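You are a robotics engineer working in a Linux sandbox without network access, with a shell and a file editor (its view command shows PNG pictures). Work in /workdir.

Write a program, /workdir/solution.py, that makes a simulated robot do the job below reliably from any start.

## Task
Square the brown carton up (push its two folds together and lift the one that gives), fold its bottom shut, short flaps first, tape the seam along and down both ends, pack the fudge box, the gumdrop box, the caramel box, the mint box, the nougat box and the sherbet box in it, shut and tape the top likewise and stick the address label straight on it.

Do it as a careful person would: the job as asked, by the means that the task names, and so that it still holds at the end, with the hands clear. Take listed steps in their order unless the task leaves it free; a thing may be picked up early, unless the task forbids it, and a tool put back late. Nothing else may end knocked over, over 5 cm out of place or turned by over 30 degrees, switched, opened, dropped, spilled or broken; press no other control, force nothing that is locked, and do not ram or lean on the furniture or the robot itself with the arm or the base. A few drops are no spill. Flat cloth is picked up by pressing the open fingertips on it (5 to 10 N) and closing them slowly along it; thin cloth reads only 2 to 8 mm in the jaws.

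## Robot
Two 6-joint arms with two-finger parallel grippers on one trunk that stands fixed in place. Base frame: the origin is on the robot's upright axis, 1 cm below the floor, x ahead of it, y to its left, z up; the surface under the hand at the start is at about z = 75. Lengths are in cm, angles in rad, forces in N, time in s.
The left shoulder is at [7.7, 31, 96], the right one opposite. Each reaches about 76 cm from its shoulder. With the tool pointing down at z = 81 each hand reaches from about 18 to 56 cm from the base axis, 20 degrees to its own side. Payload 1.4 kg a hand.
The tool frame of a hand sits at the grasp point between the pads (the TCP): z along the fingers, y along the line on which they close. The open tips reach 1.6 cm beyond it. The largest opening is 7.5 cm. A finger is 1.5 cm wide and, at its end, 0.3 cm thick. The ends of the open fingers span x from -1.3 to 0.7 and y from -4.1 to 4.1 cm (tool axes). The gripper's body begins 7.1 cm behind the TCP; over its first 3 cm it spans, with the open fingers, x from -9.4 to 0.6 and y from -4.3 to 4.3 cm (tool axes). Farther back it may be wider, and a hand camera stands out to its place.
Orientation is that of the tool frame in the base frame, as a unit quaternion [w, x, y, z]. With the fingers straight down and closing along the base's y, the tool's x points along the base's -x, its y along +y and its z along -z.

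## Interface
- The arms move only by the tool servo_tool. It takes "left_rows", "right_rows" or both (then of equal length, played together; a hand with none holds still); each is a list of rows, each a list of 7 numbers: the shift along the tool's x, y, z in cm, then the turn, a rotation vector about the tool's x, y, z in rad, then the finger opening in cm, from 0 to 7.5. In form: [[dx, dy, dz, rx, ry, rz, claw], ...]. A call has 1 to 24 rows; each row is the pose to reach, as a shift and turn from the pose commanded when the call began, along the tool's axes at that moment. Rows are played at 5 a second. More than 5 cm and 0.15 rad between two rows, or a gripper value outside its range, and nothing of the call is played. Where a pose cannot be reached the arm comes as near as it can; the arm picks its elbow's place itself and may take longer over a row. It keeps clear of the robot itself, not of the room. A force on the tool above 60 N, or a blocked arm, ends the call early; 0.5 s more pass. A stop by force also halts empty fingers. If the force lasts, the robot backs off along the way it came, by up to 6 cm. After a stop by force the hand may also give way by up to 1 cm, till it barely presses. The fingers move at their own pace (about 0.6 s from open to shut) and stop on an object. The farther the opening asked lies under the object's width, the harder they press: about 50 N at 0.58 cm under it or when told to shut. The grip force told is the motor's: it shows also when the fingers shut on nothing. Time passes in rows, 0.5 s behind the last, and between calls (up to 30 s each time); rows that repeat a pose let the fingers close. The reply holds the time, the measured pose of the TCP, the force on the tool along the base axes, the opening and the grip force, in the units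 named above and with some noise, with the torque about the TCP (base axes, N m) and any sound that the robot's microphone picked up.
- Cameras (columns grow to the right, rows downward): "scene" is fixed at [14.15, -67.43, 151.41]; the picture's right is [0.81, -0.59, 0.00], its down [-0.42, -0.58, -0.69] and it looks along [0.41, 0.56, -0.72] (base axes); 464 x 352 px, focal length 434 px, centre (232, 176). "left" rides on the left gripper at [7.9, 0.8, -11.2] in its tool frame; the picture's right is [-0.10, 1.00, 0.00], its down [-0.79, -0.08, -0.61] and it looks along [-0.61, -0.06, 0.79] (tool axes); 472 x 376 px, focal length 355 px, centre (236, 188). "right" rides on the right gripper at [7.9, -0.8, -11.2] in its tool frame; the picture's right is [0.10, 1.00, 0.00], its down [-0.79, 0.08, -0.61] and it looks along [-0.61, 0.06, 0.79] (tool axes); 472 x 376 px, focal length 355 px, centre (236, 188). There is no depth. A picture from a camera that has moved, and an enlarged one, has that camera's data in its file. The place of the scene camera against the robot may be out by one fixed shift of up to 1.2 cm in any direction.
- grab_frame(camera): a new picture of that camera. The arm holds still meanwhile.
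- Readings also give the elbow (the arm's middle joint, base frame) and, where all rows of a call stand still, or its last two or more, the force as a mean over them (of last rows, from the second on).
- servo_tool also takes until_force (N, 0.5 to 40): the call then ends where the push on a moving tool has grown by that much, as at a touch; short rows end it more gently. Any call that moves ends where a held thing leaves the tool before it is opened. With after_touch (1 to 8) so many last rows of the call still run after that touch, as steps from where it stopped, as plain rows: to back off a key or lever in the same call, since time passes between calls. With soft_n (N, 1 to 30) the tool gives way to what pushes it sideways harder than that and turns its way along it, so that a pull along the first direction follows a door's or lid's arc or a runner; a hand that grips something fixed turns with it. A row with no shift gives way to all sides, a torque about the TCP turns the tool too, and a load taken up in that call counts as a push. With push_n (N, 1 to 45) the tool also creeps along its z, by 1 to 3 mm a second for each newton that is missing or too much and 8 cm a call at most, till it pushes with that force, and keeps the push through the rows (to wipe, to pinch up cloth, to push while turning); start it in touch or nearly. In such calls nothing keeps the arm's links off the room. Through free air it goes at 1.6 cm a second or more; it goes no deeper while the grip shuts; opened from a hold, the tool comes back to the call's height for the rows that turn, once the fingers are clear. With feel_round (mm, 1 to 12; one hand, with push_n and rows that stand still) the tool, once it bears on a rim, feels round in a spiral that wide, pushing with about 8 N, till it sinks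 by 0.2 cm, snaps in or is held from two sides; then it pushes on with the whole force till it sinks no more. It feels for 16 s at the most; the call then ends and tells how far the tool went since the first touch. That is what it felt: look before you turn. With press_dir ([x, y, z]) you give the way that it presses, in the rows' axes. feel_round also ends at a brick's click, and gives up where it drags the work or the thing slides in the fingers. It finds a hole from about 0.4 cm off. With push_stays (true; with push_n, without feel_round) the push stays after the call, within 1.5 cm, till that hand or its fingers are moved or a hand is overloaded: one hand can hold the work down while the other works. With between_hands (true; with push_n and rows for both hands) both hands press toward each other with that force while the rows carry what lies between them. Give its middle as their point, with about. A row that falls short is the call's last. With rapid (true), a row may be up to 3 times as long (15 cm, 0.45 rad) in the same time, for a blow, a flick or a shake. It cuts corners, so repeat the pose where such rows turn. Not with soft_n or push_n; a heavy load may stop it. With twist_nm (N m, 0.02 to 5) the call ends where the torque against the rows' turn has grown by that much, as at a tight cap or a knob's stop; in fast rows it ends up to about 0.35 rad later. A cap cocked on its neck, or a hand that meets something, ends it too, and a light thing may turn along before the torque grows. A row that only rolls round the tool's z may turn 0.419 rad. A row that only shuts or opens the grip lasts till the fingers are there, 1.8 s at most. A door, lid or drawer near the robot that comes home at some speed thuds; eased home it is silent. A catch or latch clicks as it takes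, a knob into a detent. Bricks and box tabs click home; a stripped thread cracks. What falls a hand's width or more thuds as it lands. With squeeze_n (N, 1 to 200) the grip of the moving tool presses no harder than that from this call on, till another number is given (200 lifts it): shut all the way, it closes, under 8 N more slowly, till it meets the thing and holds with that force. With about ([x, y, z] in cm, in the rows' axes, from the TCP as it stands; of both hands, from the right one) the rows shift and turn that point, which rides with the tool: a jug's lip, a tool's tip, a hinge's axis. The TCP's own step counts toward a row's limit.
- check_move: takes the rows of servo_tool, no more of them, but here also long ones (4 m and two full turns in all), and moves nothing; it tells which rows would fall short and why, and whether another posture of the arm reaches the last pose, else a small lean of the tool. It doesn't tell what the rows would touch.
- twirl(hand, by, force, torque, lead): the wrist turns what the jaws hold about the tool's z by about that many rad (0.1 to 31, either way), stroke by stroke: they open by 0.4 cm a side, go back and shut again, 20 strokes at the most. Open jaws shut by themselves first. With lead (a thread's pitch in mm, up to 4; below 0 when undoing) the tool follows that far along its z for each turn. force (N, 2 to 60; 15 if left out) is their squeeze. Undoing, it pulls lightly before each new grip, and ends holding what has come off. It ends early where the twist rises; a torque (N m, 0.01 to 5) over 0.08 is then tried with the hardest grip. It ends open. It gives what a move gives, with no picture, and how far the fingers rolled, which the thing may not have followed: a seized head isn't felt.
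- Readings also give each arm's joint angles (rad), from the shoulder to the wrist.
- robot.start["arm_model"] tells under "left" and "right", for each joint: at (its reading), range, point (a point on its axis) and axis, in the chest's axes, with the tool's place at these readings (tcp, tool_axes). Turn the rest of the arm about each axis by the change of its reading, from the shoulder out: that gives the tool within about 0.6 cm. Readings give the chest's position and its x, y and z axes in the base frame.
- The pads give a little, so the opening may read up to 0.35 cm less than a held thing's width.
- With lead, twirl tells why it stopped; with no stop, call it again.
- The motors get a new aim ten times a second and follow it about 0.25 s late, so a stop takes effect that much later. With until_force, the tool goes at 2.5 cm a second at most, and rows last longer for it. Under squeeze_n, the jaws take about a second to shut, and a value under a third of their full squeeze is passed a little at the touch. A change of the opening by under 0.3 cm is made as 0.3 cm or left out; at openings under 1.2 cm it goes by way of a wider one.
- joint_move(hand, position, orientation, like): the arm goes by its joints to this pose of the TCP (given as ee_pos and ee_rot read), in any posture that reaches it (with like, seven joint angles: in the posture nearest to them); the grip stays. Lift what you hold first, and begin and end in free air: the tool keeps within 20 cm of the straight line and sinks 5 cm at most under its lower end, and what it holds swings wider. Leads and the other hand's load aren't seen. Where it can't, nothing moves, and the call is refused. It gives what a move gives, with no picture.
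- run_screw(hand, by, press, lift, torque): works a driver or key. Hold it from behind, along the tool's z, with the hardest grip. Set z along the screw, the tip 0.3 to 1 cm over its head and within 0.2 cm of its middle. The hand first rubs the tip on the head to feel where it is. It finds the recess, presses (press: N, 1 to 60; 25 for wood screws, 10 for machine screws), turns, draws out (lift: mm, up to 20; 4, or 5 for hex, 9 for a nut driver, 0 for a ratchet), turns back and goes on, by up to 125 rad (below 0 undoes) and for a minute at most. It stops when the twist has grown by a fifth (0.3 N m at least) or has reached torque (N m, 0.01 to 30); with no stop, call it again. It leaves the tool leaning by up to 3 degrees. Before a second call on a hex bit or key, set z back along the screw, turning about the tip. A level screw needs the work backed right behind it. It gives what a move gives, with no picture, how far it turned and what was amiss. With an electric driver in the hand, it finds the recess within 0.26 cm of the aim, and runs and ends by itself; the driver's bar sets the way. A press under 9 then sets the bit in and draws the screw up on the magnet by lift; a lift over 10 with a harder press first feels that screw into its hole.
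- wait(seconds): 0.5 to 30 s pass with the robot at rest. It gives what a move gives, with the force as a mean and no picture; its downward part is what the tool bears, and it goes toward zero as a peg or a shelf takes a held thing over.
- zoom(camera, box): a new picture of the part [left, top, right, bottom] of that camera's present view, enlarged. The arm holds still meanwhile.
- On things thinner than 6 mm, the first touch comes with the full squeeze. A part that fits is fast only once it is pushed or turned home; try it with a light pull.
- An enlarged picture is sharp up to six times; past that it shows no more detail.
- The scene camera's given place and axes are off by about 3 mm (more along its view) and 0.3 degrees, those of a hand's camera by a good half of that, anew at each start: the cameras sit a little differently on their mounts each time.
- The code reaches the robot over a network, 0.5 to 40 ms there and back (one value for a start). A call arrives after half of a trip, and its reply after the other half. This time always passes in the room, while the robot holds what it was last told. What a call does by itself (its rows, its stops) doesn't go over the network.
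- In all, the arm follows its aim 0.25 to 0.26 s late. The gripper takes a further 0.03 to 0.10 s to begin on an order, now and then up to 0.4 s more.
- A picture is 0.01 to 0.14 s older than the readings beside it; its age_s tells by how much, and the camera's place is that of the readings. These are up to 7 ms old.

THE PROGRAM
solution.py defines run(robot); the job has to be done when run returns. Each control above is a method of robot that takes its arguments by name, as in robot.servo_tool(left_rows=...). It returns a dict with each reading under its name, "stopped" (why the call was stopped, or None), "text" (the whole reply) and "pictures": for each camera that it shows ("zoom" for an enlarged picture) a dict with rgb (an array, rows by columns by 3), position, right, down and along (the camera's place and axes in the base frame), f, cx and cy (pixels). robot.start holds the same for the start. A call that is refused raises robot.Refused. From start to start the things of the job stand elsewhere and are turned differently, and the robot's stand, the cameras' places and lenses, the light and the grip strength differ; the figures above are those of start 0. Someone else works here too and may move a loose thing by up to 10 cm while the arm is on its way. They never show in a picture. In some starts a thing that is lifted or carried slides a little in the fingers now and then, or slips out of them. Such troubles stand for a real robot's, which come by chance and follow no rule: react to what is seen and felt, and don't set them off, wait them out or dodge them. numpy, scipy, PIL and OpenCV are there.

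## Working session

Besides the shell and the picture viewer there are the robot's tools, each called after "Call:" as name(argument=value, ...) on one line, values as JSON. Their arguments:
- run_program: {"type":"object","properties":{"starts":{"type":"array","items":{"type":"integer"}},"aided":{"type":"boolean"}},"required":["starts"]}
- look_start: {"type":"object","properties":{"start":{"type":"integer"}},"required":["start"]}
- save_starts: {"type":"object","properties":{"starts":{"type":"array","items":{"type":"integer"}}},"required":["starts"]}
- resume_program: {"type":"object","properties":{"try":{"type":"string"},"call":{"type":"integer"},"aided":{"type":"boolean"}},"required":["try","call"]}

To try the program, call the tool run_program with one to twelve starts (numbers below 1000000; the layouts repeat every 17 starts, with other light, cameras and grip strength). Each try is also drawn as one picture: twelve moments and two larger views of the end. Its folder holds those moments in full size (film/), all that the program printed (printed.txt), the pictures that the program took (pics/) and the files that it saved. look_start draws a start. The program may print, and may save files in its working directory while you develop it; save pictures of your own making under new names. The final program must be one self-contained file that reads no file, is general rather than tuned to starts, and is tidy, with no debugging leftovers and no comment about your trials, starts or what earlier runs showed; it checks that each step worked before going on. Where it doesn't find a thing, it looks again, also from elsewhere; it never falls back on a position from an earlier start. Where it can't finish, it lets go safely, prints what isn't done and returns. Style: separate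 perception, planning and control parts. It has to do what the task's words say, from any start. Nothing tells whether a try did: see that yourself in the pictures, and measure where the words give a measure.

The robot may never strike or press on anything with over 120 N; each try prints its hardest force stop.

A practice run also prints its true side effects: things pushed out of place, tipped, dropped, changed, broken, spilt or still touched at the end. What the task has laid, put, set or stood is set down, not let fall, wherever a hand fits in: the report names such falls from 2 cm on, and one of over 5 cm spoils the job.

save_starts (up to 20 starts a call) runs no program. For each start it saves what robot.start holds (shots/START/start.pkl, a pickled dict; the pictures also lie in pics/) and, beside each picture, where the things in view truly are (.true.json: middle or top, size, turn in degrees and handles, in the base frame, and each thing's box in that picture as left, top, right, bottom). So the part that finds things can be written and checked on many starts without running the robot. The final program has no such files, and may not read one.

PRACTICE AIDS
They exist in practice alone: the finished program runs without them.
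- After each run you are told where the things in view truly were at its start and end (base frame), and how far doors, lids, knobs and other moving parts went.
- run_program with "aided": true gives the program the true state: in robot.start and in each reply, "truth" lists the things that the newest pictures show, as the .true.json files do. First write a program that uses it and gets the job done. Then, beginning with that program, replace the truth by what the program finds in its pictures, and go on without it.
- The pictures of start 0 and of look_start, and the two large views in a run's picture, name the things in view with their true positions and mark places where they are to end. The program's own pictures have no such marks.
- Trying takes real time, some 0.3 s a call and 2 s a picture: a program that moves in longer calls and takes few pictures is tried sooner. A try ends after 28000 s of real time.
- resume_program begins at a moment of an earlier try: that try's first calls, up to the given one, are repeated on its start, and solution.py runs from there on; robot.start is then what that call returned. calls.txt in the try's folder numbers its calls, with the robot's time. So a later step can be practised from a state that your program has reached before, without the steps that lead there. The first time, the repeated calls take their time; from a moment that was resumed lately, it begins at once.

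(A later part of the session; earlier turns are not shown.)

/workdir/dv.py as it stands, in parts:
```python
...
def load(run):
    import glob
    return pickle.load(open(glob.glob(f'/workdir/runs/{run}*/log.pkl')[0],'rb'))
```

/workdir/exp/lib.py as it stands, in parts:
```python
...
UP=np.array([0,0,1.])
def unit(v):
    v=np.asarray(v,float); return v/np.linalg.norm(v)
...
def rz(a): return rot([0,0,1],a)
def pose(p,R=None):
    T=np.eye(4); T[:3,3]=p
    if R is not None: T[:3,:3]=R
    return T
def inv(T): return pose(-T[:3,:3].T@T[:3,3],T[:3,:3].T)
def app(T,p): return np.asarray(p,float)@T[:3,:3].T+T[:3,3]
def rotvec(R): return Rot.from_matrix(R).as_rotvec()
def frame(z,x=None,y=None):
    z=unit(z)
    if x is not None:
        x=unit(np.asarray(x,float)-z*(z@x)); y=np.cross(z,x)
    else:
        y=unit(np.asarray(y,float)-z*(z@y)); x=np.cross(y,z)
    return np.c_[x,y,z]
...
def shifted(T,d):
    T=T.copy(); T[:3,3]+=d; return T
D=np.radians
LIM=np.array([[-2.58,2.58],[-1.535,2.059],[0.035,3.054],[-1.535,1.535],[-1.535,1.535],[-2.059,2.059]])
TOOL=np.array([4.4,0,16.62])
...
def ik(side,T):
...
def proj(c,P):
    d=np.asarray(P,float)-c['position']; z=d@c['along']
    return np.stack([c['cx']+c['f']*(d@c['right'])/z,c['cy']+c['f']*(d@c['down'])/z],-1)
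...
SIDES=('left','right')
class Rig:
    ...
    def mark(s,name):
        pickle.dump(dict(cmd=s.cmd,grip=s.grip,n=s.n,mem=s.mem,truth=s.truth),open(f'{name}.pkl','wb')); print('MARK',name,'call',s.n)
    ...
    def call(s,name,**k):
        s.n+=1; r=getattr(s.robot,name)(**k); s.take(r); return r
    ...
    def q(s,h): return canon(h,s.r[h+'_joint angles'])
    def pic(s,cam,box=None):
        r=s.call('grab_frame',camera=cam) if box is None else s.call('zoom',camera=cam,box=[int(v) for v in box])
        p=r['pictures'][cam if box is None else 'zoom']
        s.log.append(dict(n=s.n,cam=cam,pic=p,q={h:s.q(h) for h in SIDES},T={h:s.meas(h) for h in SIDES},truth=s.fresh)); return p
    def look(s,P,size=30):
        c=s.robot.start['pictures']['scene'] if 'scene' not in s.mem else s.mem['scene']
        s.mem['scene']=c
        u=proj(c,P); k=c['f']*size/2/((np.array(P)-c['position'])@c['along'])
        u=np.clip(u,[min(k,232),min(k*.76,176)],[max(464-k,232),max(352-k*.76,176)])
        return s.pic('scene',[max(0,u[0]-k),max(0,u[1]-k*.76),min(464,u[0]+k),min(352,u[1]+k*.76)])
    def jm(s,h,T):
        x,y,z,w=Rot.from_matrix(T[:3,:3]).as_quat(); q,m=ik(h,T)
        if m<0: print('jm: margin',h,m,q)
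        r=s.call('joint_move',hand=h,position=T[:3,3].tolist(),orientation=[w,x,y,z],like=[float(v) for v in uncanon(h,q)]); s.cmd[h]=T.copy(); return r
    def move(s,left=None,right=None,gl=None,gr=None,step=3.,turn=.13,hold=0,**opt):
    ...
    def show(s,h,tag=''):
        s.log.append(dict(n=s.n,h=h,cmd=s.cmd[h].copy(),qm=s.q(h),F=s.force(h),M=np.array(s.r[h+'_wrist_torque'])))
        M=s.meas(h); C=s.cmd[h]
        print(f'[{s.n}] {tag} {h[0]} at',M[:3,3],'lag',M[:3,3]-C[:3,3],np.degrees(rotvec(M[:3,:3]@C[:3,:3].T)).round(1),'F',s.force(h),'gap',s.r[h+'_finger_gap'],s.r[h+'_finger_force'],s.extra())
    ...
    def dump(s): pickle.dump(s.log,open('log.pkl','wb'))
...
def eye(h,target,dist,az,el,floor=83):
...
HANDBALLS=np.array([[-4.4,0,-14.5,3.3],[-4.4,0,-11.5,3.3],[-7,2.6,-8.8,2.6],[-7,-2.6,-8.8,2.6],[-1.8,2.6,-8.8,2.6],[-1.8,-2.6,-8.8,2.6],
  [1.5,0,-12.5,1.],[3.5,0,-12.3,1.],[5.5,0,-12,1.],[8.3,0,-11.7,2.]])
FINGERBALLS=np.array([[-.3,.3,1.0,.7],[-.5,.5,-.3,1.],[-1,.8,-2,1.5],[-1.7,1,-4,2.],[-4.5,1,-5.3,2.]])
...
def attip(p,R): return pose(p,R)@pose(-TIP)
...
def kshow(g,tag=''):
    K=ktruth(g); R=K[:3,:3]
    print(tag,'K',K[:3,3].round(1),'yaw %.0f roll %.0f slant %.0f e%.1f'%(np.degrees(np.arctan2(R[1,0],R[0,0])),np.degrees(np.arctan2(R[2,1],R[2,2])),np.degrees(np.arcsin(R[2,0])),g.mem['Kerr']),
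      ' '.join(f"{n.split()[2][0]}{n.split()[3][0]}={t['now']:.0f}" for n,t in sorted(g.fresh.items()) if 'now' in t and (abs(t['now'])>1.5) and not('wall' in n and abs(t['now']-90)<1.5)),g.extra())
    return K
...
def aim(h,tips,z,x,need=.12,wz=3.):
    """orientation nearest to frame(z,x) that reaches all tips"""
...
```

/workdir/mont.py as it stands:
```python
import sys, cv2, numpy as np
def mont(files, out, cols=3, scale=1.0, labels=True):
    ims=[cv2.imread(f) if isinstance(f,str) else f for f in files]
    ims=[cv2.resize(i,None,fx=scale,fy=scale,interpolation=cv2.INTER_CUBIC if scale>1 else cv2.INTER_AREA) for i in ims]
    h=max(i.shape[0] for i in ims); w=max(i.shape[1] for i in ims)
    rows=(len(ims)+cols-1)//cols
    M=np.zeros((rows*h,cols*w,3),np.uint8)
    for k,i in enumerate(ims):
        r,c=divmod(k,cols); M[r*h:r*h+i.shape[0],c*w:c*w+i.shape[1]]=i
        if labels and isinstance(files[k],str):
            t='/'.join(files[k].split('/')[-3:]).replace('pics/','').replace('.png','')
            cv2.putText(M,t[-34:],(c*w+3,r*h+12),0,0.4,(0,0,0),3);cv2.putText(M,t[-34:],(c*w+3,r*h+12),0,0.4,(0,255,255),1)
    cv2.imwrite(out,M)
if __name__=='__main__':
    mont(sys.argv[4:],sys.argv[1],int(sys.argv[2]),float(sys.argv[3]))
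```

View /workdir/tmp/m.png

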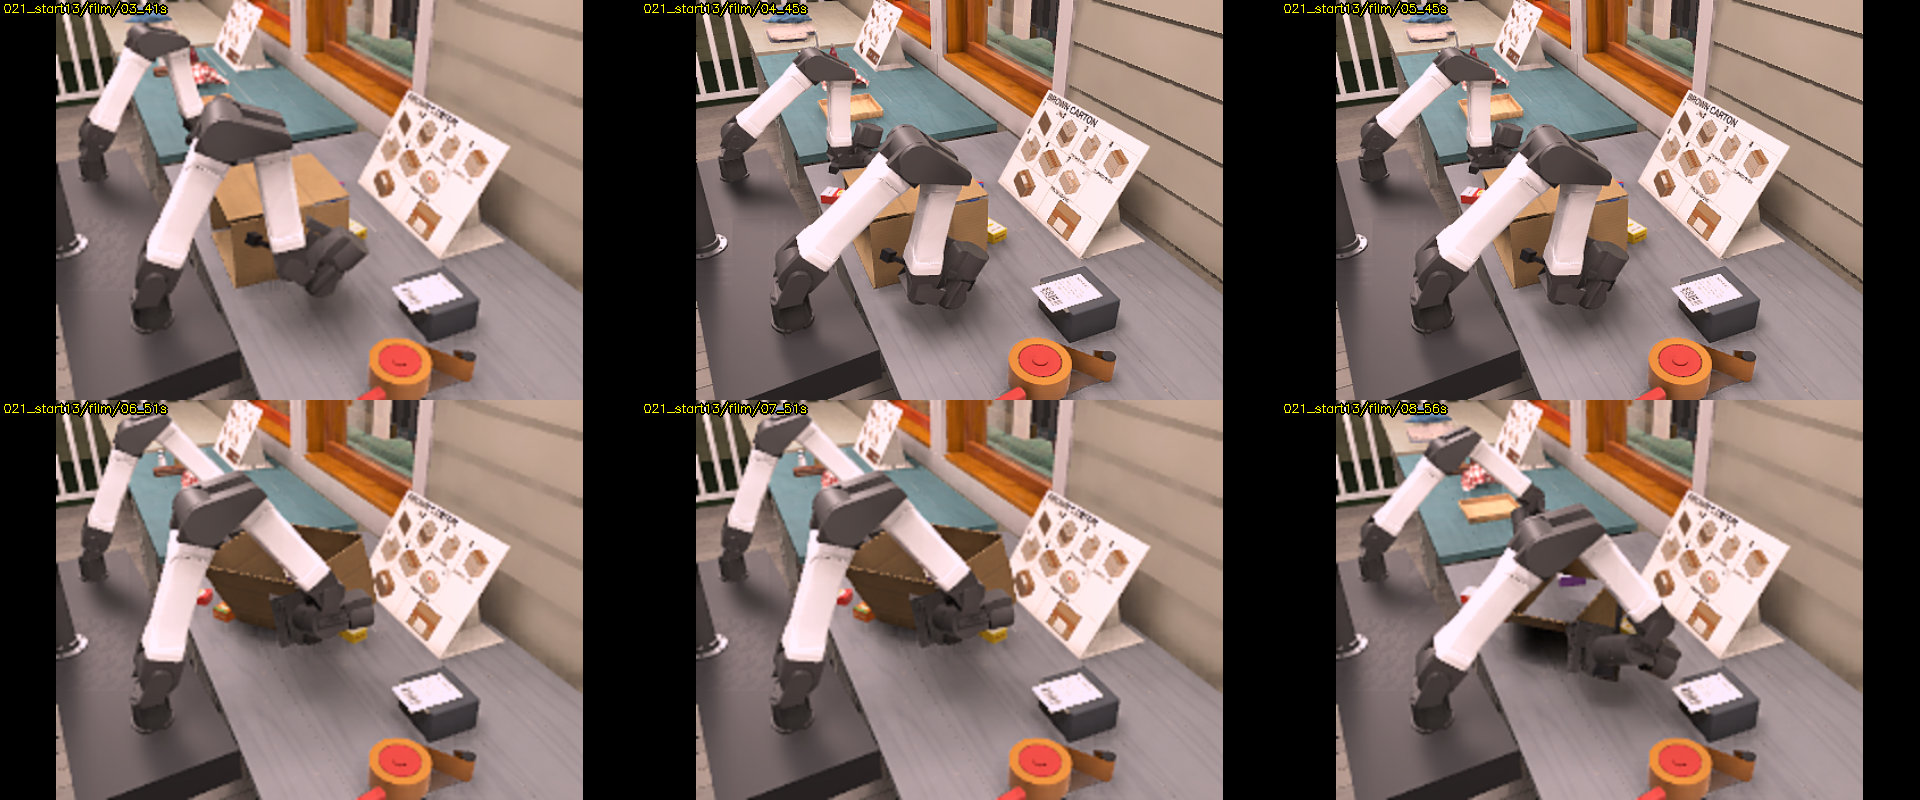

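```bash
cd /workdir
cat > exp/e9.py <<'EOF'
def run(robot):
    g=Rig(robot,'/workdir/runs/013_start13/m1.pkl')
    zt=73.1; a=D(-96); ex=np.array([np.cos(a),np.sin(a),0]); ef=np.cross(UP,ex); c=np.array([40.5,-3.5,zt])
    def T(f,z,b,h,s,psi,sg,r=7.2,dn=0):
        u=-ef*np.cos(D(b))+UP*np.sin(D(b)); n=ef*np.sin(D(b))+UP*np.cos(D(b))
        return pose(c+f*ef+z*UP+s*ex+r*u+dn*n,frame(-u*np.cos(D(psi))+ex*np.sin(D(psi)),y=sg*n))
    arc=lambda ph,dz=0:(-8.65-25.4*np.sin(D(47-ph)),25.4*np.cos(D(47-ph))+dz)
    way=[(-5.05,17.5,45),(-6,22,50),(*arc(35,2.5),60),(*arc(40,-.3),65),(*arc(50,-.3),70),(*arc(60),70),(*arc(75),70),(*arc(90),70)]
    best=max((min(ik(h,T(*w,h,s,psi,sg))[1] for w in way+[(-8.5,13,45)]),h,s,psi,sg) for h in SIDES for s in (-4,0,4) for psi in range(-50,51,10) for sg in (1,-1))
    print(best); h=best[1]; P=best[1:]
    g.move(right=shifted(g.cmd['right'],[0,0,5]))
    mv=lambda T,**k:g.move(**{h:T},**k)
    low=shifted(T(-5.05,17.5,45,*P),-4.*UP-1.3*ef)
    g.jm(h,shifted(low,-4*ef)); mv(low); g.pic('scene'); kshow(g,'low')
    mv(T(-5.05,17.5,45,*P,dn=2.5),step=1); kshow(g,'raised')
    g.move(**{h:T(-5.05,17.5,45,*P),'g'+h[0]:2},step=.7); g.move(**{'g'+h[0]:0}); kshow(g,'shut'); g.show(h); g.look(c+12*UP,60)
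    for w in way[1:]:
        mv(T(*w,*P),step=1.2); kshow(g,np.round(w))
        if w is way[2]: g.look(c+15*UP,70)
    g.move(**{'g'+h[0]:4}); mv(T(*way[-1],*P,r=13)); kshow(g,'free'); g.look(c+15*UP,70); kshow(g)
    g.mark('m1'); g.dump()
EOF
./mk exp/e9.py; python3 dry.py 13 2>&1 | grep -iE "margin|aim|Error|left'|right'"
```

```text
(np.float64(0.6533493347166535), 'right', -4, -30, -1)
```

Call:
resume_program(try="013_start13", call=30, aided=true)

```text
start 13: the program ran to its end; ended at 60 s after 19 calls; force stops 0; side effects: none; picture: runs/022_start13/film.png
truly, at the start (base frame, cm): brown carton middle [40.6, -4.5, 73.3], turned -95.0 degrees; fudge box middle [58.2, 24.9, 74.7], turned 73.0 degrees; brown carton inside top [36.2, -4.1, 81.9], turned -95.0 degrees; gumdrop box middle [30.4, 27.7, 74.4], turned 48.0 degrees; caramel box middle [35.7, 16.3, 74.6], turned -63.0 degrees; mint box middle [46.1, 28.1, 74.2], turned 93.0 degrees; nougat box middle [65.1, 12.2, 74.4], turned 136.0 degrees; sherbet box middle [58.8, -7.6, 74.5], turned -169.0 degrees; address label middle [55.5, -41.4, 80.6], turned -95.0 degrees; brown carton left bottom flap middle [32.0, -0.2, 74.0], turned to 0.0 degrees (shut 90.0, open 0.0); brown carton left wall middle [40.9, -1.0, 74.0], turned to 2.0 degrees (shut 90.0, open 0.0); brown carton front bottom flap middle [31.3, -3.7, 73.3], turned to 0.0 degrees (shut 90.0, open 0.0); brown carton back bottom flap middle [29.8, -20.6, 74.2], turned to 0.0 degrees (shut 90.0, open 0.0); brown carton left top flap middle [49.9, -1.7, 74.0], turned to 0.0 degrees (shut 90.0, open 0.0); brown carton right bottom flap middle [29.9, -24.1, 73.6], turned to -0.0 degrees (shut 90.0, open 0.0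); brown carton back wall middle [39.2, -21.4, 74.2], turned to 178.0 degrees (shut 90.0, open 0.0)
truly, at the end (base frame, cm): fudge box middle [58.2, 24.9, 74.7], turned 73.0 degrees; gumdrop box middle [30.4, 27.7, 74.4], turned 48.0 degrees; caramel box middle [35.7, 16.7, 74.6], turned -67.0 degrees; mint box middle [46.1, 28.1, 74.2], turned 93.0 degrees; nougat box middle [65.1, 12.2, 74.4], turned 136.0 degrees; sherbet box middle [58.8, -7.6, 74.5], turned -169.0 degrees; address label middle [55.5, -41.4, 80.6], turned -95.0 degrees; brown carton back top flap middle [42.2, -3.6, 90.6], turned to 0.0 degrees (shut 90.0, open 0.0); brown carton back wall middle [33.0, -1.6, 90.6], turned to 90.0 degrees (shut 90.0, open 0.0); brown carton left top flap middle [44.4, 8.3, 82.0], turned to -0.0 degrees (shut 90.0, open 0.0); brown carton back bottom flap middle [23.9, 0.4, 90.6], turned to 0.0 degrees (shut 90.0, open 0.0); brown carton left wall middle [35.6, 10.3, 82.0], turned to 90.0 degrees (shut 90.0, open 0.0); brown carton right top flap middle [39.2, -15.5, 81.9], turned to -0.0 degrees (shut 90.0, open 0.0); brown carton left bottom flap middle [26.9, 12.2, 82.0], turned to 0.1 degrees (shut 90.0, open 0.0); brown carton right wall middle [30.4, -13.5, 82.0], turned to 90.0 degrees (shut 90.0, open 0.0); brown carton front top flap middle [42.2, -3.7, 73.3], turned to 0.1 degrees (shut 90.0, open 0.0)
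truly, parts that move: brown carton left bottom flap turns from 90 (shut) to 0 (open) degrees: 0 at the start, 0 to 0.1 on the way, 0.1 at the end; brown carton left wall turns from 90 (shut) to 0 (open) degrees: 2 at the start, 2 to 123.2 on the way, 90 at the end; brown carton front bottom flap turns from 90 (shut) to 0 (open) degrees: 0 at the start, 0 to 2.1 on the way, 1.1 at the end; brown carton back bottom flap turns from 90 (shut) to 0 (open) degrees: 0 at the start, 0 to 0 on the way, 0 at the end; brown carton left top flap turns from 90 (shut) to 0 (open) degrees: 0 at the start, 0 to 0 on the way, -0 at the end; brown carton right bottom flap turns from 90 (shut) to 0 (open) degrees: -0 at the start, -0 to 0.8 on the way, 0.8 at the end; brown carton back wall turns from 90 (shut) to 0 (open) degrees: 178 at the start, 56.8 to 178 on the way, 90 at the end; brown carton right wall turns from 90 (shut) to 0 (open) degrees: 90 at the start, 90 to 123.2 on the way, 90 at the end
(np.float64(0.6533493347166535), 'right', -4, -30, -1)
low K [34.   4.1 80.2] yaw -103 roll -89 slant 8 e4.4 bw=57 lw=123 rw=123 ['taken']
raised K [33.1 -1.3 82. ] yaw -102 roll -90 slant 0 e0.3 bw=88 lw=92 rw=92 
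shut K [33.  -1.6 82. ] yaw -102 roll -90 slant -0 e0.1  
[37]  r at [30.9   1.58 95.79] lag [0.07 0.04 0.1 ] [-0.2 -0.   0.2] F [ 1.4 -0.6  0.6] gap 0.0 44.6 
[-6 22 50] K [33.  -1.6 82. ] yaw -102 roll -90 slant -0 e0.1  
[-14.  27.  60.] K [33.  -1.6 82. ] yaw -102 roll -90 slant -0 e0.1  
[-12.  25.  65.] K [33.  -1.6 82. ] yaw -102 roll -90 slant -0 e0.1  
[-7. 25. 70.] K [33.  -1.6 82. ] yaw -102 roll -90 slant -0 e0.1  
[-3. 25. 70.] K [33.  -1.6 82. ] yaw -102 roll -90 slant -0 e0.1  
[ 3. 22. 70.] K [33.  -1.6 82. ] yaw -102 roll -90 slant -0 e0.1  
[ 9. 19. 70.] K [33.  -1.6 82. ] yaw -102 roll -90 slant -0 e0.1  
free K [33.  -1.6 82. ] yaw -102 roll -90 slant -0 e0.1  
 K [33.  -1.6 82. ] yaw -102 roll -90 slant -0 e0.1  
MARK m1 call 49
```

```bash
cd /workdir; python3 mont.py tmp/m.png 3 1 $(ls runs/022_start13/pics/*.png | tail -n 3)
```

```text
(no output)
```

View /workdir/tmp/m.png

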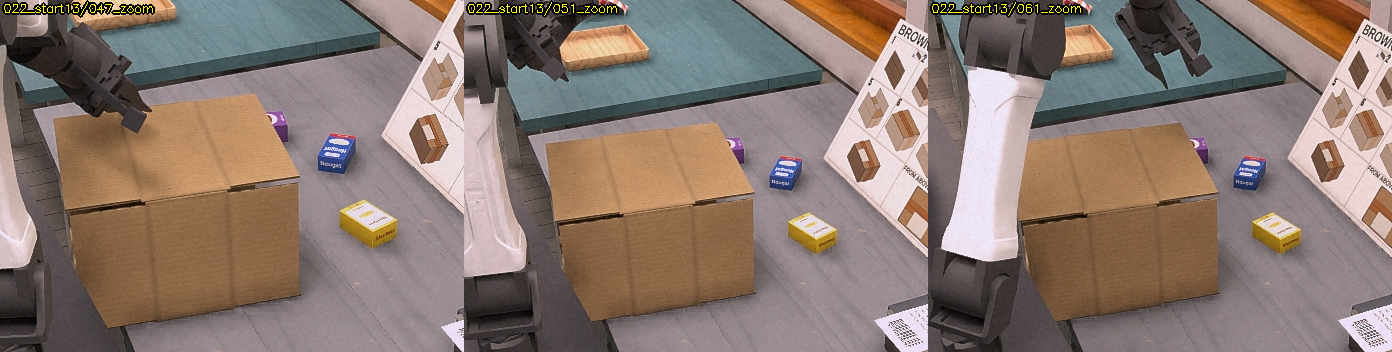

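```bash
cd /workdir; cat >> exp/lib.py <<'EOF'

def _r(a,i,j):
    R=np.zeros(a.shape+(3,3)); R[...,:,:]=np.eye(3); c,s=np.cos(a),np.sin(a); R[...,i,i]=c; R[...,j,j]=c; R[...,i,j]=-s; R[...,j,i]=s; return R
def vfk(h,Q):
    Q=np.asarray(Q,float); b=np.array([6,30. if h=='left' else -30.,96.]); Z=_r(Q[...,0],0,1); Y=lambda a:Z@_r(a,2,0)
    p2=b+2*Z[...,0]; p3=p2+26.4*Y(Q[...,1])[...,2]; p4=p3+25.22*Y(Q[...,1]+Q[...,2]-.24)[...,2]
    L=Y(Q[...,1]+Q[...,2]+Q[...,3]); w=p4+7.4*L[...,2]; R=L@_r(Q[...,4],1,2)@_r(Q[...,5],0,1)
    return w+R@TOOL,R,(p2,p3,p4,w,w-6.5*L[...,0])
def vballs(h,Q,gap=7.5,load=None):
    p,R,(p2,p3,p4,w,m)=vfk(h,Q); t=np.linspace(0,1,6)
    arm=np.stack([p2+k*(p3-p2) for k in t]+[p3+k*(p4-p3) for k in t[1:]]+[w,m],-2)
    F=FINGERBALLS+[0,gap/2,0,0]; H=np.r_[HANDBALLS,F,F*[1,-1,1,1]]
    if load is not None: H=np.r_[H,load]
    return np.concatenate([arm,p[...,None,:]+np.einsum('...ij,bj->...bi',R,H[:,:3])],-2),np.r_[np.full(13,3.8),H[:,3]]
def clearance(P,r,boxes,zt,other=None):
    d=P[...,2]-zt
    for T,half in boxes:
        e=np.abs(app(inv(T),P))-half; d=np.minimum(d,np.linalg.norm(np.maximum(e,0),axis=-1)+np.minimum(e.max(-1),0))
    if other is not None: d=np.minimum(d,(np.linalg.norm(P[...,None,:]-other[0],axis=-1)-other[1]).min(-1)-1.5)
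    return (d-r).min(-1)
def route(h,q0,q1,free,want=3.):
    def line(a,b): return np.linspace(a,b,int(np.abs(b-a).max()/.05)+2)
    e0,e1=free(q0[None])[0],free(q1[None])[0]; p0,p1=vfk(h,q0)[0],vfk(h,q1)[0]
    def slack(Q):
        p=vfk(h,Q)[0]
        need=np.minimum(want,np.minimum(e0-.3+.25*np.linalg.norm(p-p0,axis=1),e1-.3+.25*np.linalg.norm(p-p1,axis=1)))
        return (free(Q)-need).min()
    best=(slack(line(q0,q1)),[q0,q1]); rng=np.random.default_rng(0)
    for k in range(400):
        if best[0]>=0: break
        s=.15+k/400; n=1+k%2
        ts=[rng.uniform(.2,.8)] if n==1 else [rng.uniform(0,.3),rng.uniform(.7,1)]
        lift=rng.uniform(0,1.5*s)*np.array([0,-.6,-.5,.3,0,0])
        via=[np.clip(q0+t*(q1-q0)+lift+rng.normal(0,.4*s,6),LIM[:,0]+.1,LIM[:,1]-.1) for t in ts]
        for v in via: v[2]=max(v[2],.5)
        W=[q0,*via,q1]; v=slack(np.concatenate([line(a,b) for a,b in zip(W,W[1:])]))
        if v>best[0]: best=(v,W)
    if best[0]<0: print('route: slack',h,round(best[0],1))
    W=best[1]; return np.concatenate([line(a,b)[1:] for a,b in zip(W,W[1:])])
def goto(g,h,T,boxes,zt,load=None,step=4.):
    o='left' if h=='right' else 'right'; other=vballs(o,g.q(o),g.grip[o],g.mem.get('load_'+o))
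    q1,m=ik(h,T)
    if m<0: print('goto: margin',h,m,q1)
    Q=route(h,ik(h,g.cmd[h])[0],q1,lambda Q:clearance(*vballs(h,Q,g.grip[h],load),boxes,zt,other))
    p,R,_=vfk(h,Q); path=[]; last=g.cmd[h]; prev=None
    for a,b in zip(p,R):
        U=pose(a,b)
        if prev is not None and (np.linalg.norm(a-last[:3,3])>step or np.linalg.norm(rotvec(last[:3,:3].T@b))>.14): path.append(prev); last=prev
        prev=U
    return g.move(**{h:path+[T]},step=4.9,turn=.148)
def things(g):
    return [(pose(t['centre'],rz(D(t['yaw']))),np.array(t['size'])/2) for n,t in g.truth.items() if n.endswith(' box') or n in('label feeder','red tape gun') and not t['tilt']]
TUBE=np.array([12.4,8.8,13.7])
EOF
python3 - <<'EOF'
s=open('/workdir/exp/e9.py').read()
s=s.replace("g.jm(h,shifted(low,-4*ef))","goto(g,h,shifted(low,-4*ef),things(g)+[(pose(c+8.85*UP,frame(ef,x=ex)),TUBE)],zt)")
open('/workdir/exp/e9.py','w').write(s)
EOF
./mk exp/e9.py; time python3 dry.py 13 2>&1 | grep -iE "margin|aim|Error|left'|right'|route"
```

```text
(np.float64(0.6533493347166535), 'right', -4, -30, -1)
real	0m0.883s
user	0m0.936s
sys	0m0.112s
```

Call:
resume_program(try="013_start13", call=30, aided=true)

```text
start 13: the program ran to its end; ended at 64 s after 20 calls; force stops 0; side effects: parcel back bottom is still touched; picture: runs/023_start13/film.png
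truly, at the start (base frame, cm): brown carton middle [40.6, -4.5, 73.3], turned -95.0 degrees; fudge box middle [58.2, 24.9, 74.7], turned 73.0 degrees; brown carton inside top [36.2, -4.1, 81.9], turned -95.0 degrees; gumdrop box middle [30.4, 27.7, 74.4], turned 48.0 degrees; caramel box middle [35.7, 16.3, 74.6], turned -63.0 degrees; mint box middle [46.1, 28.1, 74.2], turned 93.0 degrees; nougat box middle [65.1, 12.2, 74.4], turned 136.0 degrees; sherbet box middle [58.8, -7.6, 74.5], turned -169.0 degrees; address label middle [55.5, -41.4, 80.6], turned -95.0 degrees; brown carton left bottom flap middle [32.0, -0.2, 74.0], turned to 0.0 degrees (shut 90.0, open 0.0); brown carton left wall middle [40.9, -1.0, 74.0], turned to 2.0 degrees (shut 90.0, open 0.0); brown carton front bottom flap middle [31.3, -3.7, 73.3], turned to 0.0 degrees (shut 90.0, open 0.0); brown carton back bottom flap middle [29.8, -20.6, 74.2], turned to 0.0 degrees (shut 90.0, open 0.0); brown carton left top flap middle [49.9, -1.7, 74.0], turned to 0.0 degrees (shut 90.0, open 0.0); brown carton right bottom flap middle [29.9, -24.1, 73.6], turned to -0.0 degrees (shut 90.0, open 0.0); brown carton back wall middle [39.2, -21.4, 74.2], turned to 178.0 degrees (shut 90.0, open 0.0)
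truly, at the end (base frame, cm): brown carton middle [35.7, -1.2, 85.8], turned -96.0 degrees; fudge box middle [58.2, 24.9, 74.7], turned 73.0 degrees; gumdrop box middle [30.4, 27.7, 74.4], turned 48.0 degrees; caramel box middle [35.7, 16.3, 74.6], turned -63.0 degrees; mint box middle [46.1, 28.1, 74.2], turned 93.0 degrees; nougat box middle [65.1, 12.2, 74.4], turned 136.0 degrees; sherbet box middle [58.8, -7.6, 74.5], turned -169.0 degrees; address label middle [55.5, -41.4, 80.6], turned -95.0 degrees; brown carton back bottom flap middle [48.2, -4.6, 100.4], turned to 3.3 degrees (shut 90.0, open 0.0); brown carton left bottom flap middle [42.0, 9.4, 97.2], turned to -0.0 degrees (shut 90.0, open 0.0); brown carton back wall middle [51.6, -4.9, 91.7], turned to 97.0 degrees (shut 90.0, open 0.0); brown carton front bottom flap middle [32.6, -0.8, 94.7], turned to 1.0 degrees (shut 90.0, open 0.0); brown carton right bottom flap middle [39.3, -14.8, 97.2], turned to -0.0 degrees (shut 90.0, open 0.0); brown carton left wall middle [45.0, 9.1, 88.8], turned to 83.0 degrees (shut 90.0, open 0.0); brown carton right wall middle [42.3, -15.2, 88.7], turned to 83.0 degrees (shut 90.0, open 0.0); brown carton back top flap middle [54.7, -5.3, 82.8], turned to 1.4 degrees (shut 90.0, open 0.0)
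truly, parts that move: brown carton left bottom flap turns from 90 (shut) to 0 (open) degrees: 0 at the start, 0 to 0 on the way, -0 at the end; brown carton left wall turns from 90 (shut) to 0 (open) degrees: 2 at the start, 2 to 90 on the way, 83 at the end; brown carton front bottom flap turns from 90 (shut) to 0 (open) degrees: 0 at the start, 0 to 1.3 on the way, 1 at the end; brown carton back bottom flap turns from 90 (shut) to 0 (open) degrees: 0 at the start, -41.1 to 18 on the way, 3.3 at the end; brown carton left top flap turns from 90 (shut) to 0 (open) degrees: 0 at the start, 0 to 0.1 on the way, 0.1 at the end; brown carton right bottom flap turns from 90 (shut) to 0 (open) degrees: -0 at the start, -0 to -0 on the way, -0 at the end; brown carton back wall turns from 90 (shut) to 0 (open) degrees: 178 at the start, 90 to 178 on the way, 97 at the end; brown carton right wall turns from 90 (shut) to 0 (open) degrees: 90 at the start, 83 to 90 on the way, 83 at the end
(np.float64(0.6533493347166535), 'right', -4, -30, -1)
low K [40.5 -3.5 82. ] yaw -96 roll -90 slant -0 e0.1  ['taken']
raised K [41.6 -3.7 83.4] yaw -96 roll -96 slant -0 e0.1  
shut K [42.7 -3.5 82.6] yaw -97 roll -96 slant -0 e0.1 bb=-26 
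[38]  r at [31.54  1.68 96.69] lag [0.71 0.14 1.  ] [ 0.3 -2.9 -0.6] F [0.5 0.6 1.6] gap 0.47 57.8 
[-6 22 50] K [39.2 -3.  84.6] yaw -97 roll -106 slant -0 e0.2 bb=-29 
[-14.  27.  60.] K [32.3 -2.2 89.7] yaw -97 roll -104 slant -1 e0.6 bb=-41 bw=97 lw=83 
[-12.  25.  65.] K [32.7 -2.2 87.3] yaw -97 roll -112 slant -1 e0.7 bb=-38 bw=97 lw=83 
[-7. 25. 70.] K [34.  -1.9 87.4] yaw -98 roll -125 slant -2 e0.6 bb=-30 bw=96 lw=84 
[-3. 25. 70.] K [36.8 -2.3 88.3] yaw -98 roll -136 slant -2 e0.6 bb=-19 bw=96 lw=84 rw=84 
[ 3. 22. 70.] K [41.2 -2.7 88.6] yaw -98 roll -153 slant -1 e0.6 bw=97 lw=83 rw=83 
[ 9. 19. 70.] K [45.2 -3.1 87.8] yaw -98 roll -169 slant -0 e0.6 bb=18 bw=96 lw=84 rw=84 
free K [43.7 -3.1 88.7] yaw -98 roll -160 slant -1 e0.7 bb=3 bw=97 lw=83 rw=83 
 K [43.7 -3.1 88.8] yaw -99 roll -160 slant -1 e0.7 bb=3 bw=97 lw=83 rw=83 
MARK m1 call 50
```

```bash
cd /workdir; python3 mont.py tmp/m.png 3 1 $(ls runs/023_start13/pics/*.png | tail -n 3)
```

```text
(no output)
```

View /workdir/tmp/m.png

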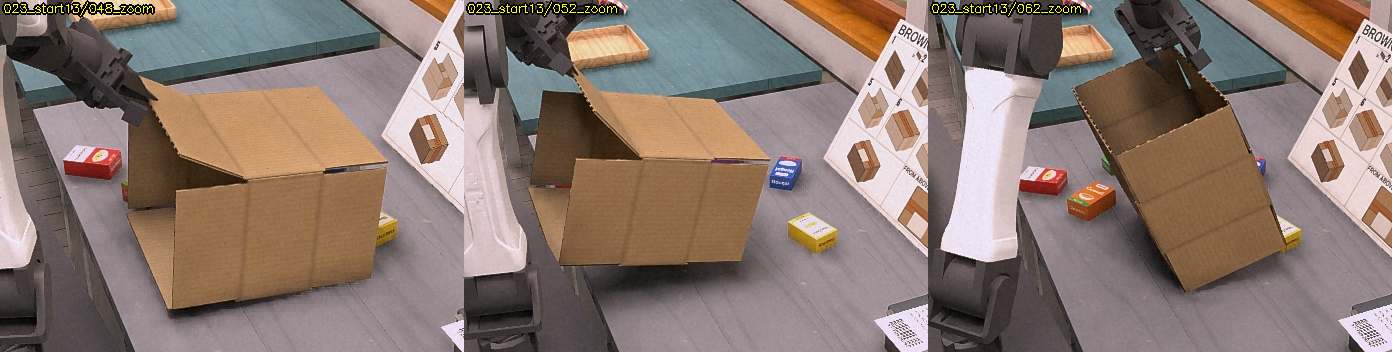

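```bash
cd /workdir
cat >> exp/lib.py <<'EOF'
def work(K,zt):
    x=unit(K[:3,0]*[1,1,0]); x=x if x[1]<0 else -x
    return np.array([*K[:2,3],zt]),x,np.cross(UP,x)
SG={'left':-1,'right':1}
EOF
python3 - <<'EOF'
s=open('/workdir/exp/e9.py').read()
s=s.replace("r=7.2,dn=0","r=6,dn=0").replace("(*arc(90),70)]","(*arc(90),80),(10,17.5,85)]").replace("(*arc(35,2.5),60)","(*arc(33,1),60)").replace("-4.*UP-1.3*ef","-3.4*UP-1.3*ef")
s=s.replace("mv(T(*w,*P),step=1.2); kshow(g,np.round(w))\n        if w is way[2]: g.look(c+15*UP,70)","mv(T(*w,*P),step=.8)\n        if w in way[2::3]: kshow(g,np.round(w))")
s=s.replace("; g.show(h); g.look(c+12*UP,60)","").replace("; kshow(g,'low')","").replace("; kshow(g,'raised')","")
s=s.replace("mv(T(*way[-1],*P,r=13)); kshow(g,'free'); g.look(c+15*UP,70); kshow(g)\n    g.mark('m1'); g.dump()",
'''mv(T(*way[-1],*P,r=11.5)); g.pic('scene'); K=kshow(g,'free')
    g.mark('m1'); g.move(gl=0,gr=0)
    c,ex,ef=work(K,zt); H=18.75; box=things(g)+[(K,TUBE)]
    P=lambda h,b,r=6.5: c+SG[h]*(12.2-r*np.sin(D(b))+.15*np.cos(D(b)))*ex+(H-.35+r*np.cos(D(b))+.15*np.sin(D(b)))*UP
    R={h:aim(h,[P(h,b) for b in(-25,60,125)],-SG[h]*ex*np.cos(D(50))-UP*np.sin(D(50))+.15*ef,SG[h]*ex) for h in SIDES}
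    for h in SIDES[::-1]: goto(g,h,attip(P(h,-25),R[h]),box,zt)
    for b in (0,15,35,60,90,110,125):
        g.move(**{h:attip(P(h,b),R[h]) for h in SIDES},step=1); kshow(g,b)
    g.look(c+20*UP,60); g.call('wait',seconds=4); kshow(g,'4s')
    g.move(**{h:[attip(P(h,b),R[h]) for b in (90,60,30,0)] for h in SIDES},step=1.5); g.look(c+20*UP,60); kshow(g,'rest')
    g.mark('m2'); g.dump()''')
open('/workdir/exp/e9.py','w').write(s)
EOF
./mk exp/e9.py; python3 dry.py 13 2>&1 | grep -iE "margin|aim|Error|left'|right'|route"
```

```text
(np.float64(0.41526763028183167), 'right', 4, -30, -1)
```

Call:
resume_program(try="013_start13", call=30, aided=true)

```text
start 13: the program ran to its end; ended at 98 s after 33 calls; force stops 0; side effects: parcel front bottom is still touched; picture: runs/024_start13/film.png
truly, at the start (base frame, cm): brown carton middle [40.6, -4.5, 73.3], turned -95.0 degrees; fudge box middle [58.2, 24.9, 74.7], turned 73.0 degrees; brown carton inside top [36.2, -4.1, 81.9], turned -95.0 degrees; gumdrop box middle [30.4, 27.7, 74.4], turned 48.0 degrees; caramel box middle [35.7, 16.3, 74.6], turned -63.0 degrees; mint box middle [46.1, 28.1, 74.2], turned 93.0 degrees; nougat box middle [65.1, 12.2, 74.4], turned 136.0 degrees; sherbet box middle [58.8, -7.6, 74.5], turned -169.0 degrees; address label middle [55.5, -41.4, 80.6], turned -95.0 degrees; brown carton left bottom flap middle [32.0, -0.2, 74.0], turned to 0.0 degrees (shut 90.0, open 0.0); brown carton left wall middle [40.9, -1.0, 74.0], turned to 2.0 degrees (shut 90.0, open 0.0); brown carton front bottom flap middle [31.3, -3.7, 73.3], turned to 0.0 degrees (shut 90.0, open 0.0); brown carton back bottom flap middle [29.8, -20.6, 74.2], turned to 0.0 degrees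 (shut 90.0, open 0.0); brown carton left top flap middle [49.9, -1.7, 74.0], turned to 0.0 degrees (shut 90.0, open 0.0); brown carton right bottom flap middle [29.9, -24.1, 73.6], turned to -0.0 degrees (shut 90.0, open 0.0); brown carton back wall middle [39.2, -21.4, 74.2], turned to 178.0 degrees (shut 90.0, open 0.0)
truly, at the end (base frame, cm): brown carton middle [33.4, -7.1, 87.0], turned -42.0 degrees; fudge box middle [58.2, 24.9, 74.7], turned 73.0 degrees; gumdrop box middle [30.4, 27.7, 74.4], turned 48.0 degrees; caramel box middle [35.7, 16.3, 74.6], turned -63.0 degrees; mint box middle [46.1, 28.1, 74.2], turned 93.0 degrees; nougat box middle [65.1, 12.2, 74.4], turned 136.0 degrees; sherbet box middle [58.8, -7.6, 74.5], turned -169.0 degrees; address label middle [55.5, -41.4, 80.6], turned -95.0 degrees; brown carton right bottom flap middle [51.0, -14.4, 95.8], turned to 0.1 degrees (shut 90.0, open 0.0); brown carton front bottom flap middle [33.5, -7.0, 96.3], turned to 0.1 degrees (shut 90.0, open 0.0); brown carton back bottom flap middle [50.7, -5.4, 96.1], turned to 0.7 degrees (shut 90.0, open 0.0); brown carton left bottom flap middle [33.2, 2.0, 95.8], turned to 1.3 degrees (shut 90.0, open 0.0); brown carton right wall middle [50.9, -14.6, 86.8], turned to 47.1 degrees (shut 90.0, open 0.0); brown carton back wall middle [50.6, -5.4, 86.7], turned to 132.9 degrees (shut 90.0, open 0.0); brown carton left wall middle [33.1, 2.0, 86.8], turned to 47.1 degrees (shut 90.0, open 0.0); brown carton right top flap middle [50.7, -14.7, 77.9], turned to 0.0 degrees (shut 90.0, open 0.0)
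truly, parts that move: brown carton left bottom flap turns from 90 (shut) to 0 (open) degrees: 0 at the start, 0 to 5.1 on the way, 1.3 at the end; brown carton left wall turns from 90 (shut) to 0 (open) degrees: 2 at the start, 2 to 90 on the way, 47.1 at the end; brown carton front bottom flap turns from 90 (shut) to 0 (open) degrees: 0 at the start, -1.8 to 3.3 on the way, 0.1 at the end; brown carton back bottom flap turns from 90 (shut) to 0 (open) degrees: 0 at the start, -41.6 to 12.2 on the way, 0.7 at the end; brown carton left top flap turns from 90 (shut) to 0 (open) degrees: 0 at the start, 0 to 0 on the way, 0 at the end; brown carton right bottom flap turns from 90 (shut) to 0 (open) degrees: -0 at the start, -0 to 1.7 on the way, 0.1 at the end; brown carton back wall turns from 90 (shut) to 0 (open) degrees: 178 at the start, 90 to 178 on the way, 132.9 at the end; brown carton right wall turns from 90 (shut) to 0 (open) degrees: 90 at the start, 14.2 to 90 on the way, 47.1 at the end
(np.float64(0.41526763028183167), 'right', 4, -30, -1)
shut K [42.5 -3.6 82.4] yaw -98 roll -95 slant -1 e0.3 bb=-27 bw=92 lw=88 rw=88 
[-15.  26.  60.] K [32.2 -2.6 88.4] yaw -99 roll -102 slant -1 e1.4 bb=-42 bw=102 fb=3 rw=78 
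[-3. 25. 70.] K [36.6 -1.9 88.3] yaw -100 roll -136 slant -2 e1.3 bb=-20 bw=100 lw=80 rw=80 
[10. 18. 85.] K [43.7 -2.4 86.7] yaw -99 roll 180 slant 1 e1.0 bb=10 bw=99 lw=81 rw=81 
free K [43.5 -2.4 86.7] yaw -100 roll 180 slant 1 e0.9 bb=3 bw=99 lw=81 rw=81 ['taken']
MARK m1 call 48
0 K [43.7 -2.4 86.7] yaw -99 roll -179 slant 0 e0.9 bb=3 bw=99 lw=81 rw=81 
15 K [43.3 -2.4 86.7] yaw -97 roll -179 slant 0 e1.3 bb=3 bw=102 lb=4 lw=78 rb=2 rw=78 
35 K [44.4 -2.7 86.7] yaw -85 roll -178 slant 0 e4.5 bb=2 bw=131 fb=-2 lb=5 lw=49 rw=49 
60 K [44.1 -2.6 86.7] yaw -79 roll -180 slant -0 e6.6 bw=147 fb=-2 lb=4 lw=33 rw=33 
90 K [43.5 -2.7 86.7] yaw -77 roll 180 slant 0 e8.0 bw=158 lb=2 lw=22 rw=22 
110 K [43.3 -2.6 86.7] yaw -77 roll -180 slant -0 e8.7 bw=163 lw=17 rw=17 
125 K [43.  -2.7 86.7] yaw -77 roll 180 slant 0 e9.0 bw=166 lw=14 rw=14 
4s K [43.  -2.7 86.7] yaw -77 roll 180 slant 0 e9.0 bw=166 lw=14 rw=14 
rest K [42.5 -6.2 86.8] yaw -57 roll -178 slant 1 e5.7 bw=133 lw=47 rw=47 
MARK m2 call 63
```

```bash
cd /workdir; python3 mont.py tmp/m.png 3 1 $(ls runs/024_start13/pics/*.png | tail -n 3)
```

```text
(no output)
```

View /workdir/tmp/m.png

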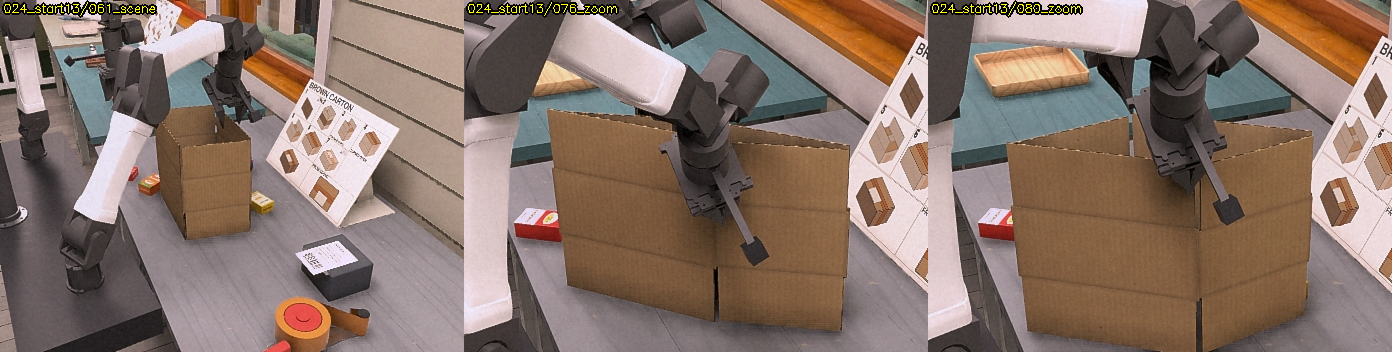

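```bash
cd /workdir; cat > tmp/slab.py <<'EOF'
import sys; sys.path.insert(0,'/workdir/exp')
from lib import *
out=[]
for s in (13,2,12,5):
    c=pickle.load(open(f'/workdir/shots/{s}/start.pkl','rb'))['pictures']['scene']
    im=cv2.resize(c['rgb'][...,::-1].copy(),None,fx=2,fy=2,interpolation=cv2.INTER_CUBIC)
    X,Y,Z0,Z1=16.5,42,81,89.3
    for a,b in [((X,-Y,Z1),(X,Y,Z1)),((X,-Y,Z0),(X,Y,Z0)),((X,-Y,Z1),(X,-Y,Z0)),((X,-Y,Z1),(-15,-Y,Z1)),((X,Y,Z1),(-15,Y,Z1)),((X,Y,Z1),(X,Y,Z0))]:
        cv2.line(im,tuple((proj(c,a)*2).astype(int).tolist()),tuple((proj(c,b)*2).astype(int).tolist()),(0,255,0),1)
    out.append(im[250:,:620] if c['position'][1]<0 else im[250:,-620:])
cv2.imwrite('/workdir/tmp/m.png',np.vstack([np.hstack(out[:2]),np.hstack(out[2:])]))
EOF
python3 tmp/slab.py
cat > exp/e10.py <<'EOF'
def run(robot):
    g=Rig(robot,'/workdir/runs/024_start13/m1.pkl'); zt=73.1
    g.pic('scene'); K=kshow(g); g.move(gl=7.5,gr=7.5)
    c,ex,ef=work(K,zt); H=18.75; box=things(g)+[(K,TUBE+[1,0,0])]
    P=lambda h,b,r=6.5: c+SG[h]*(12.2-r*np.sin(D(b))+.15*np.cos(D(b)))*ex+(H-.35+r*np.cos(D(b))+.15*np.sin(D(b)))*UP
    def T(h,b,el=45): return attip(P(h,b),frame(-SG[h]*ex*np.cos(D(el))-UP*np.sin(D(el)),x=SG[h]*ex))
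    for h in SIDES[::-1]: goto(g,h,T(h,-25),box,zt)
    for b in (0,15,35,60,90,110,125):
        g.move(**{h:T(h,b,45+max(0,b-60)*.2) for h in SIDES},step=1); kshow(g,b)
        if b==35: g.look(c+20*UP,60)
    g.look(c+20*UP,60); g.call('wait',seconds=4); kshow(g,'4s')
    g.move(**{h:[T(h,b) for b in (90,60,30,0)] for h in SIDES},step=1.5); g.look(c+20*UP,60); kshow(g,'rest')
    g.mark('m2'); g.dump()
EOF
./mk exp/e10.py
```

```text
(no output)
```

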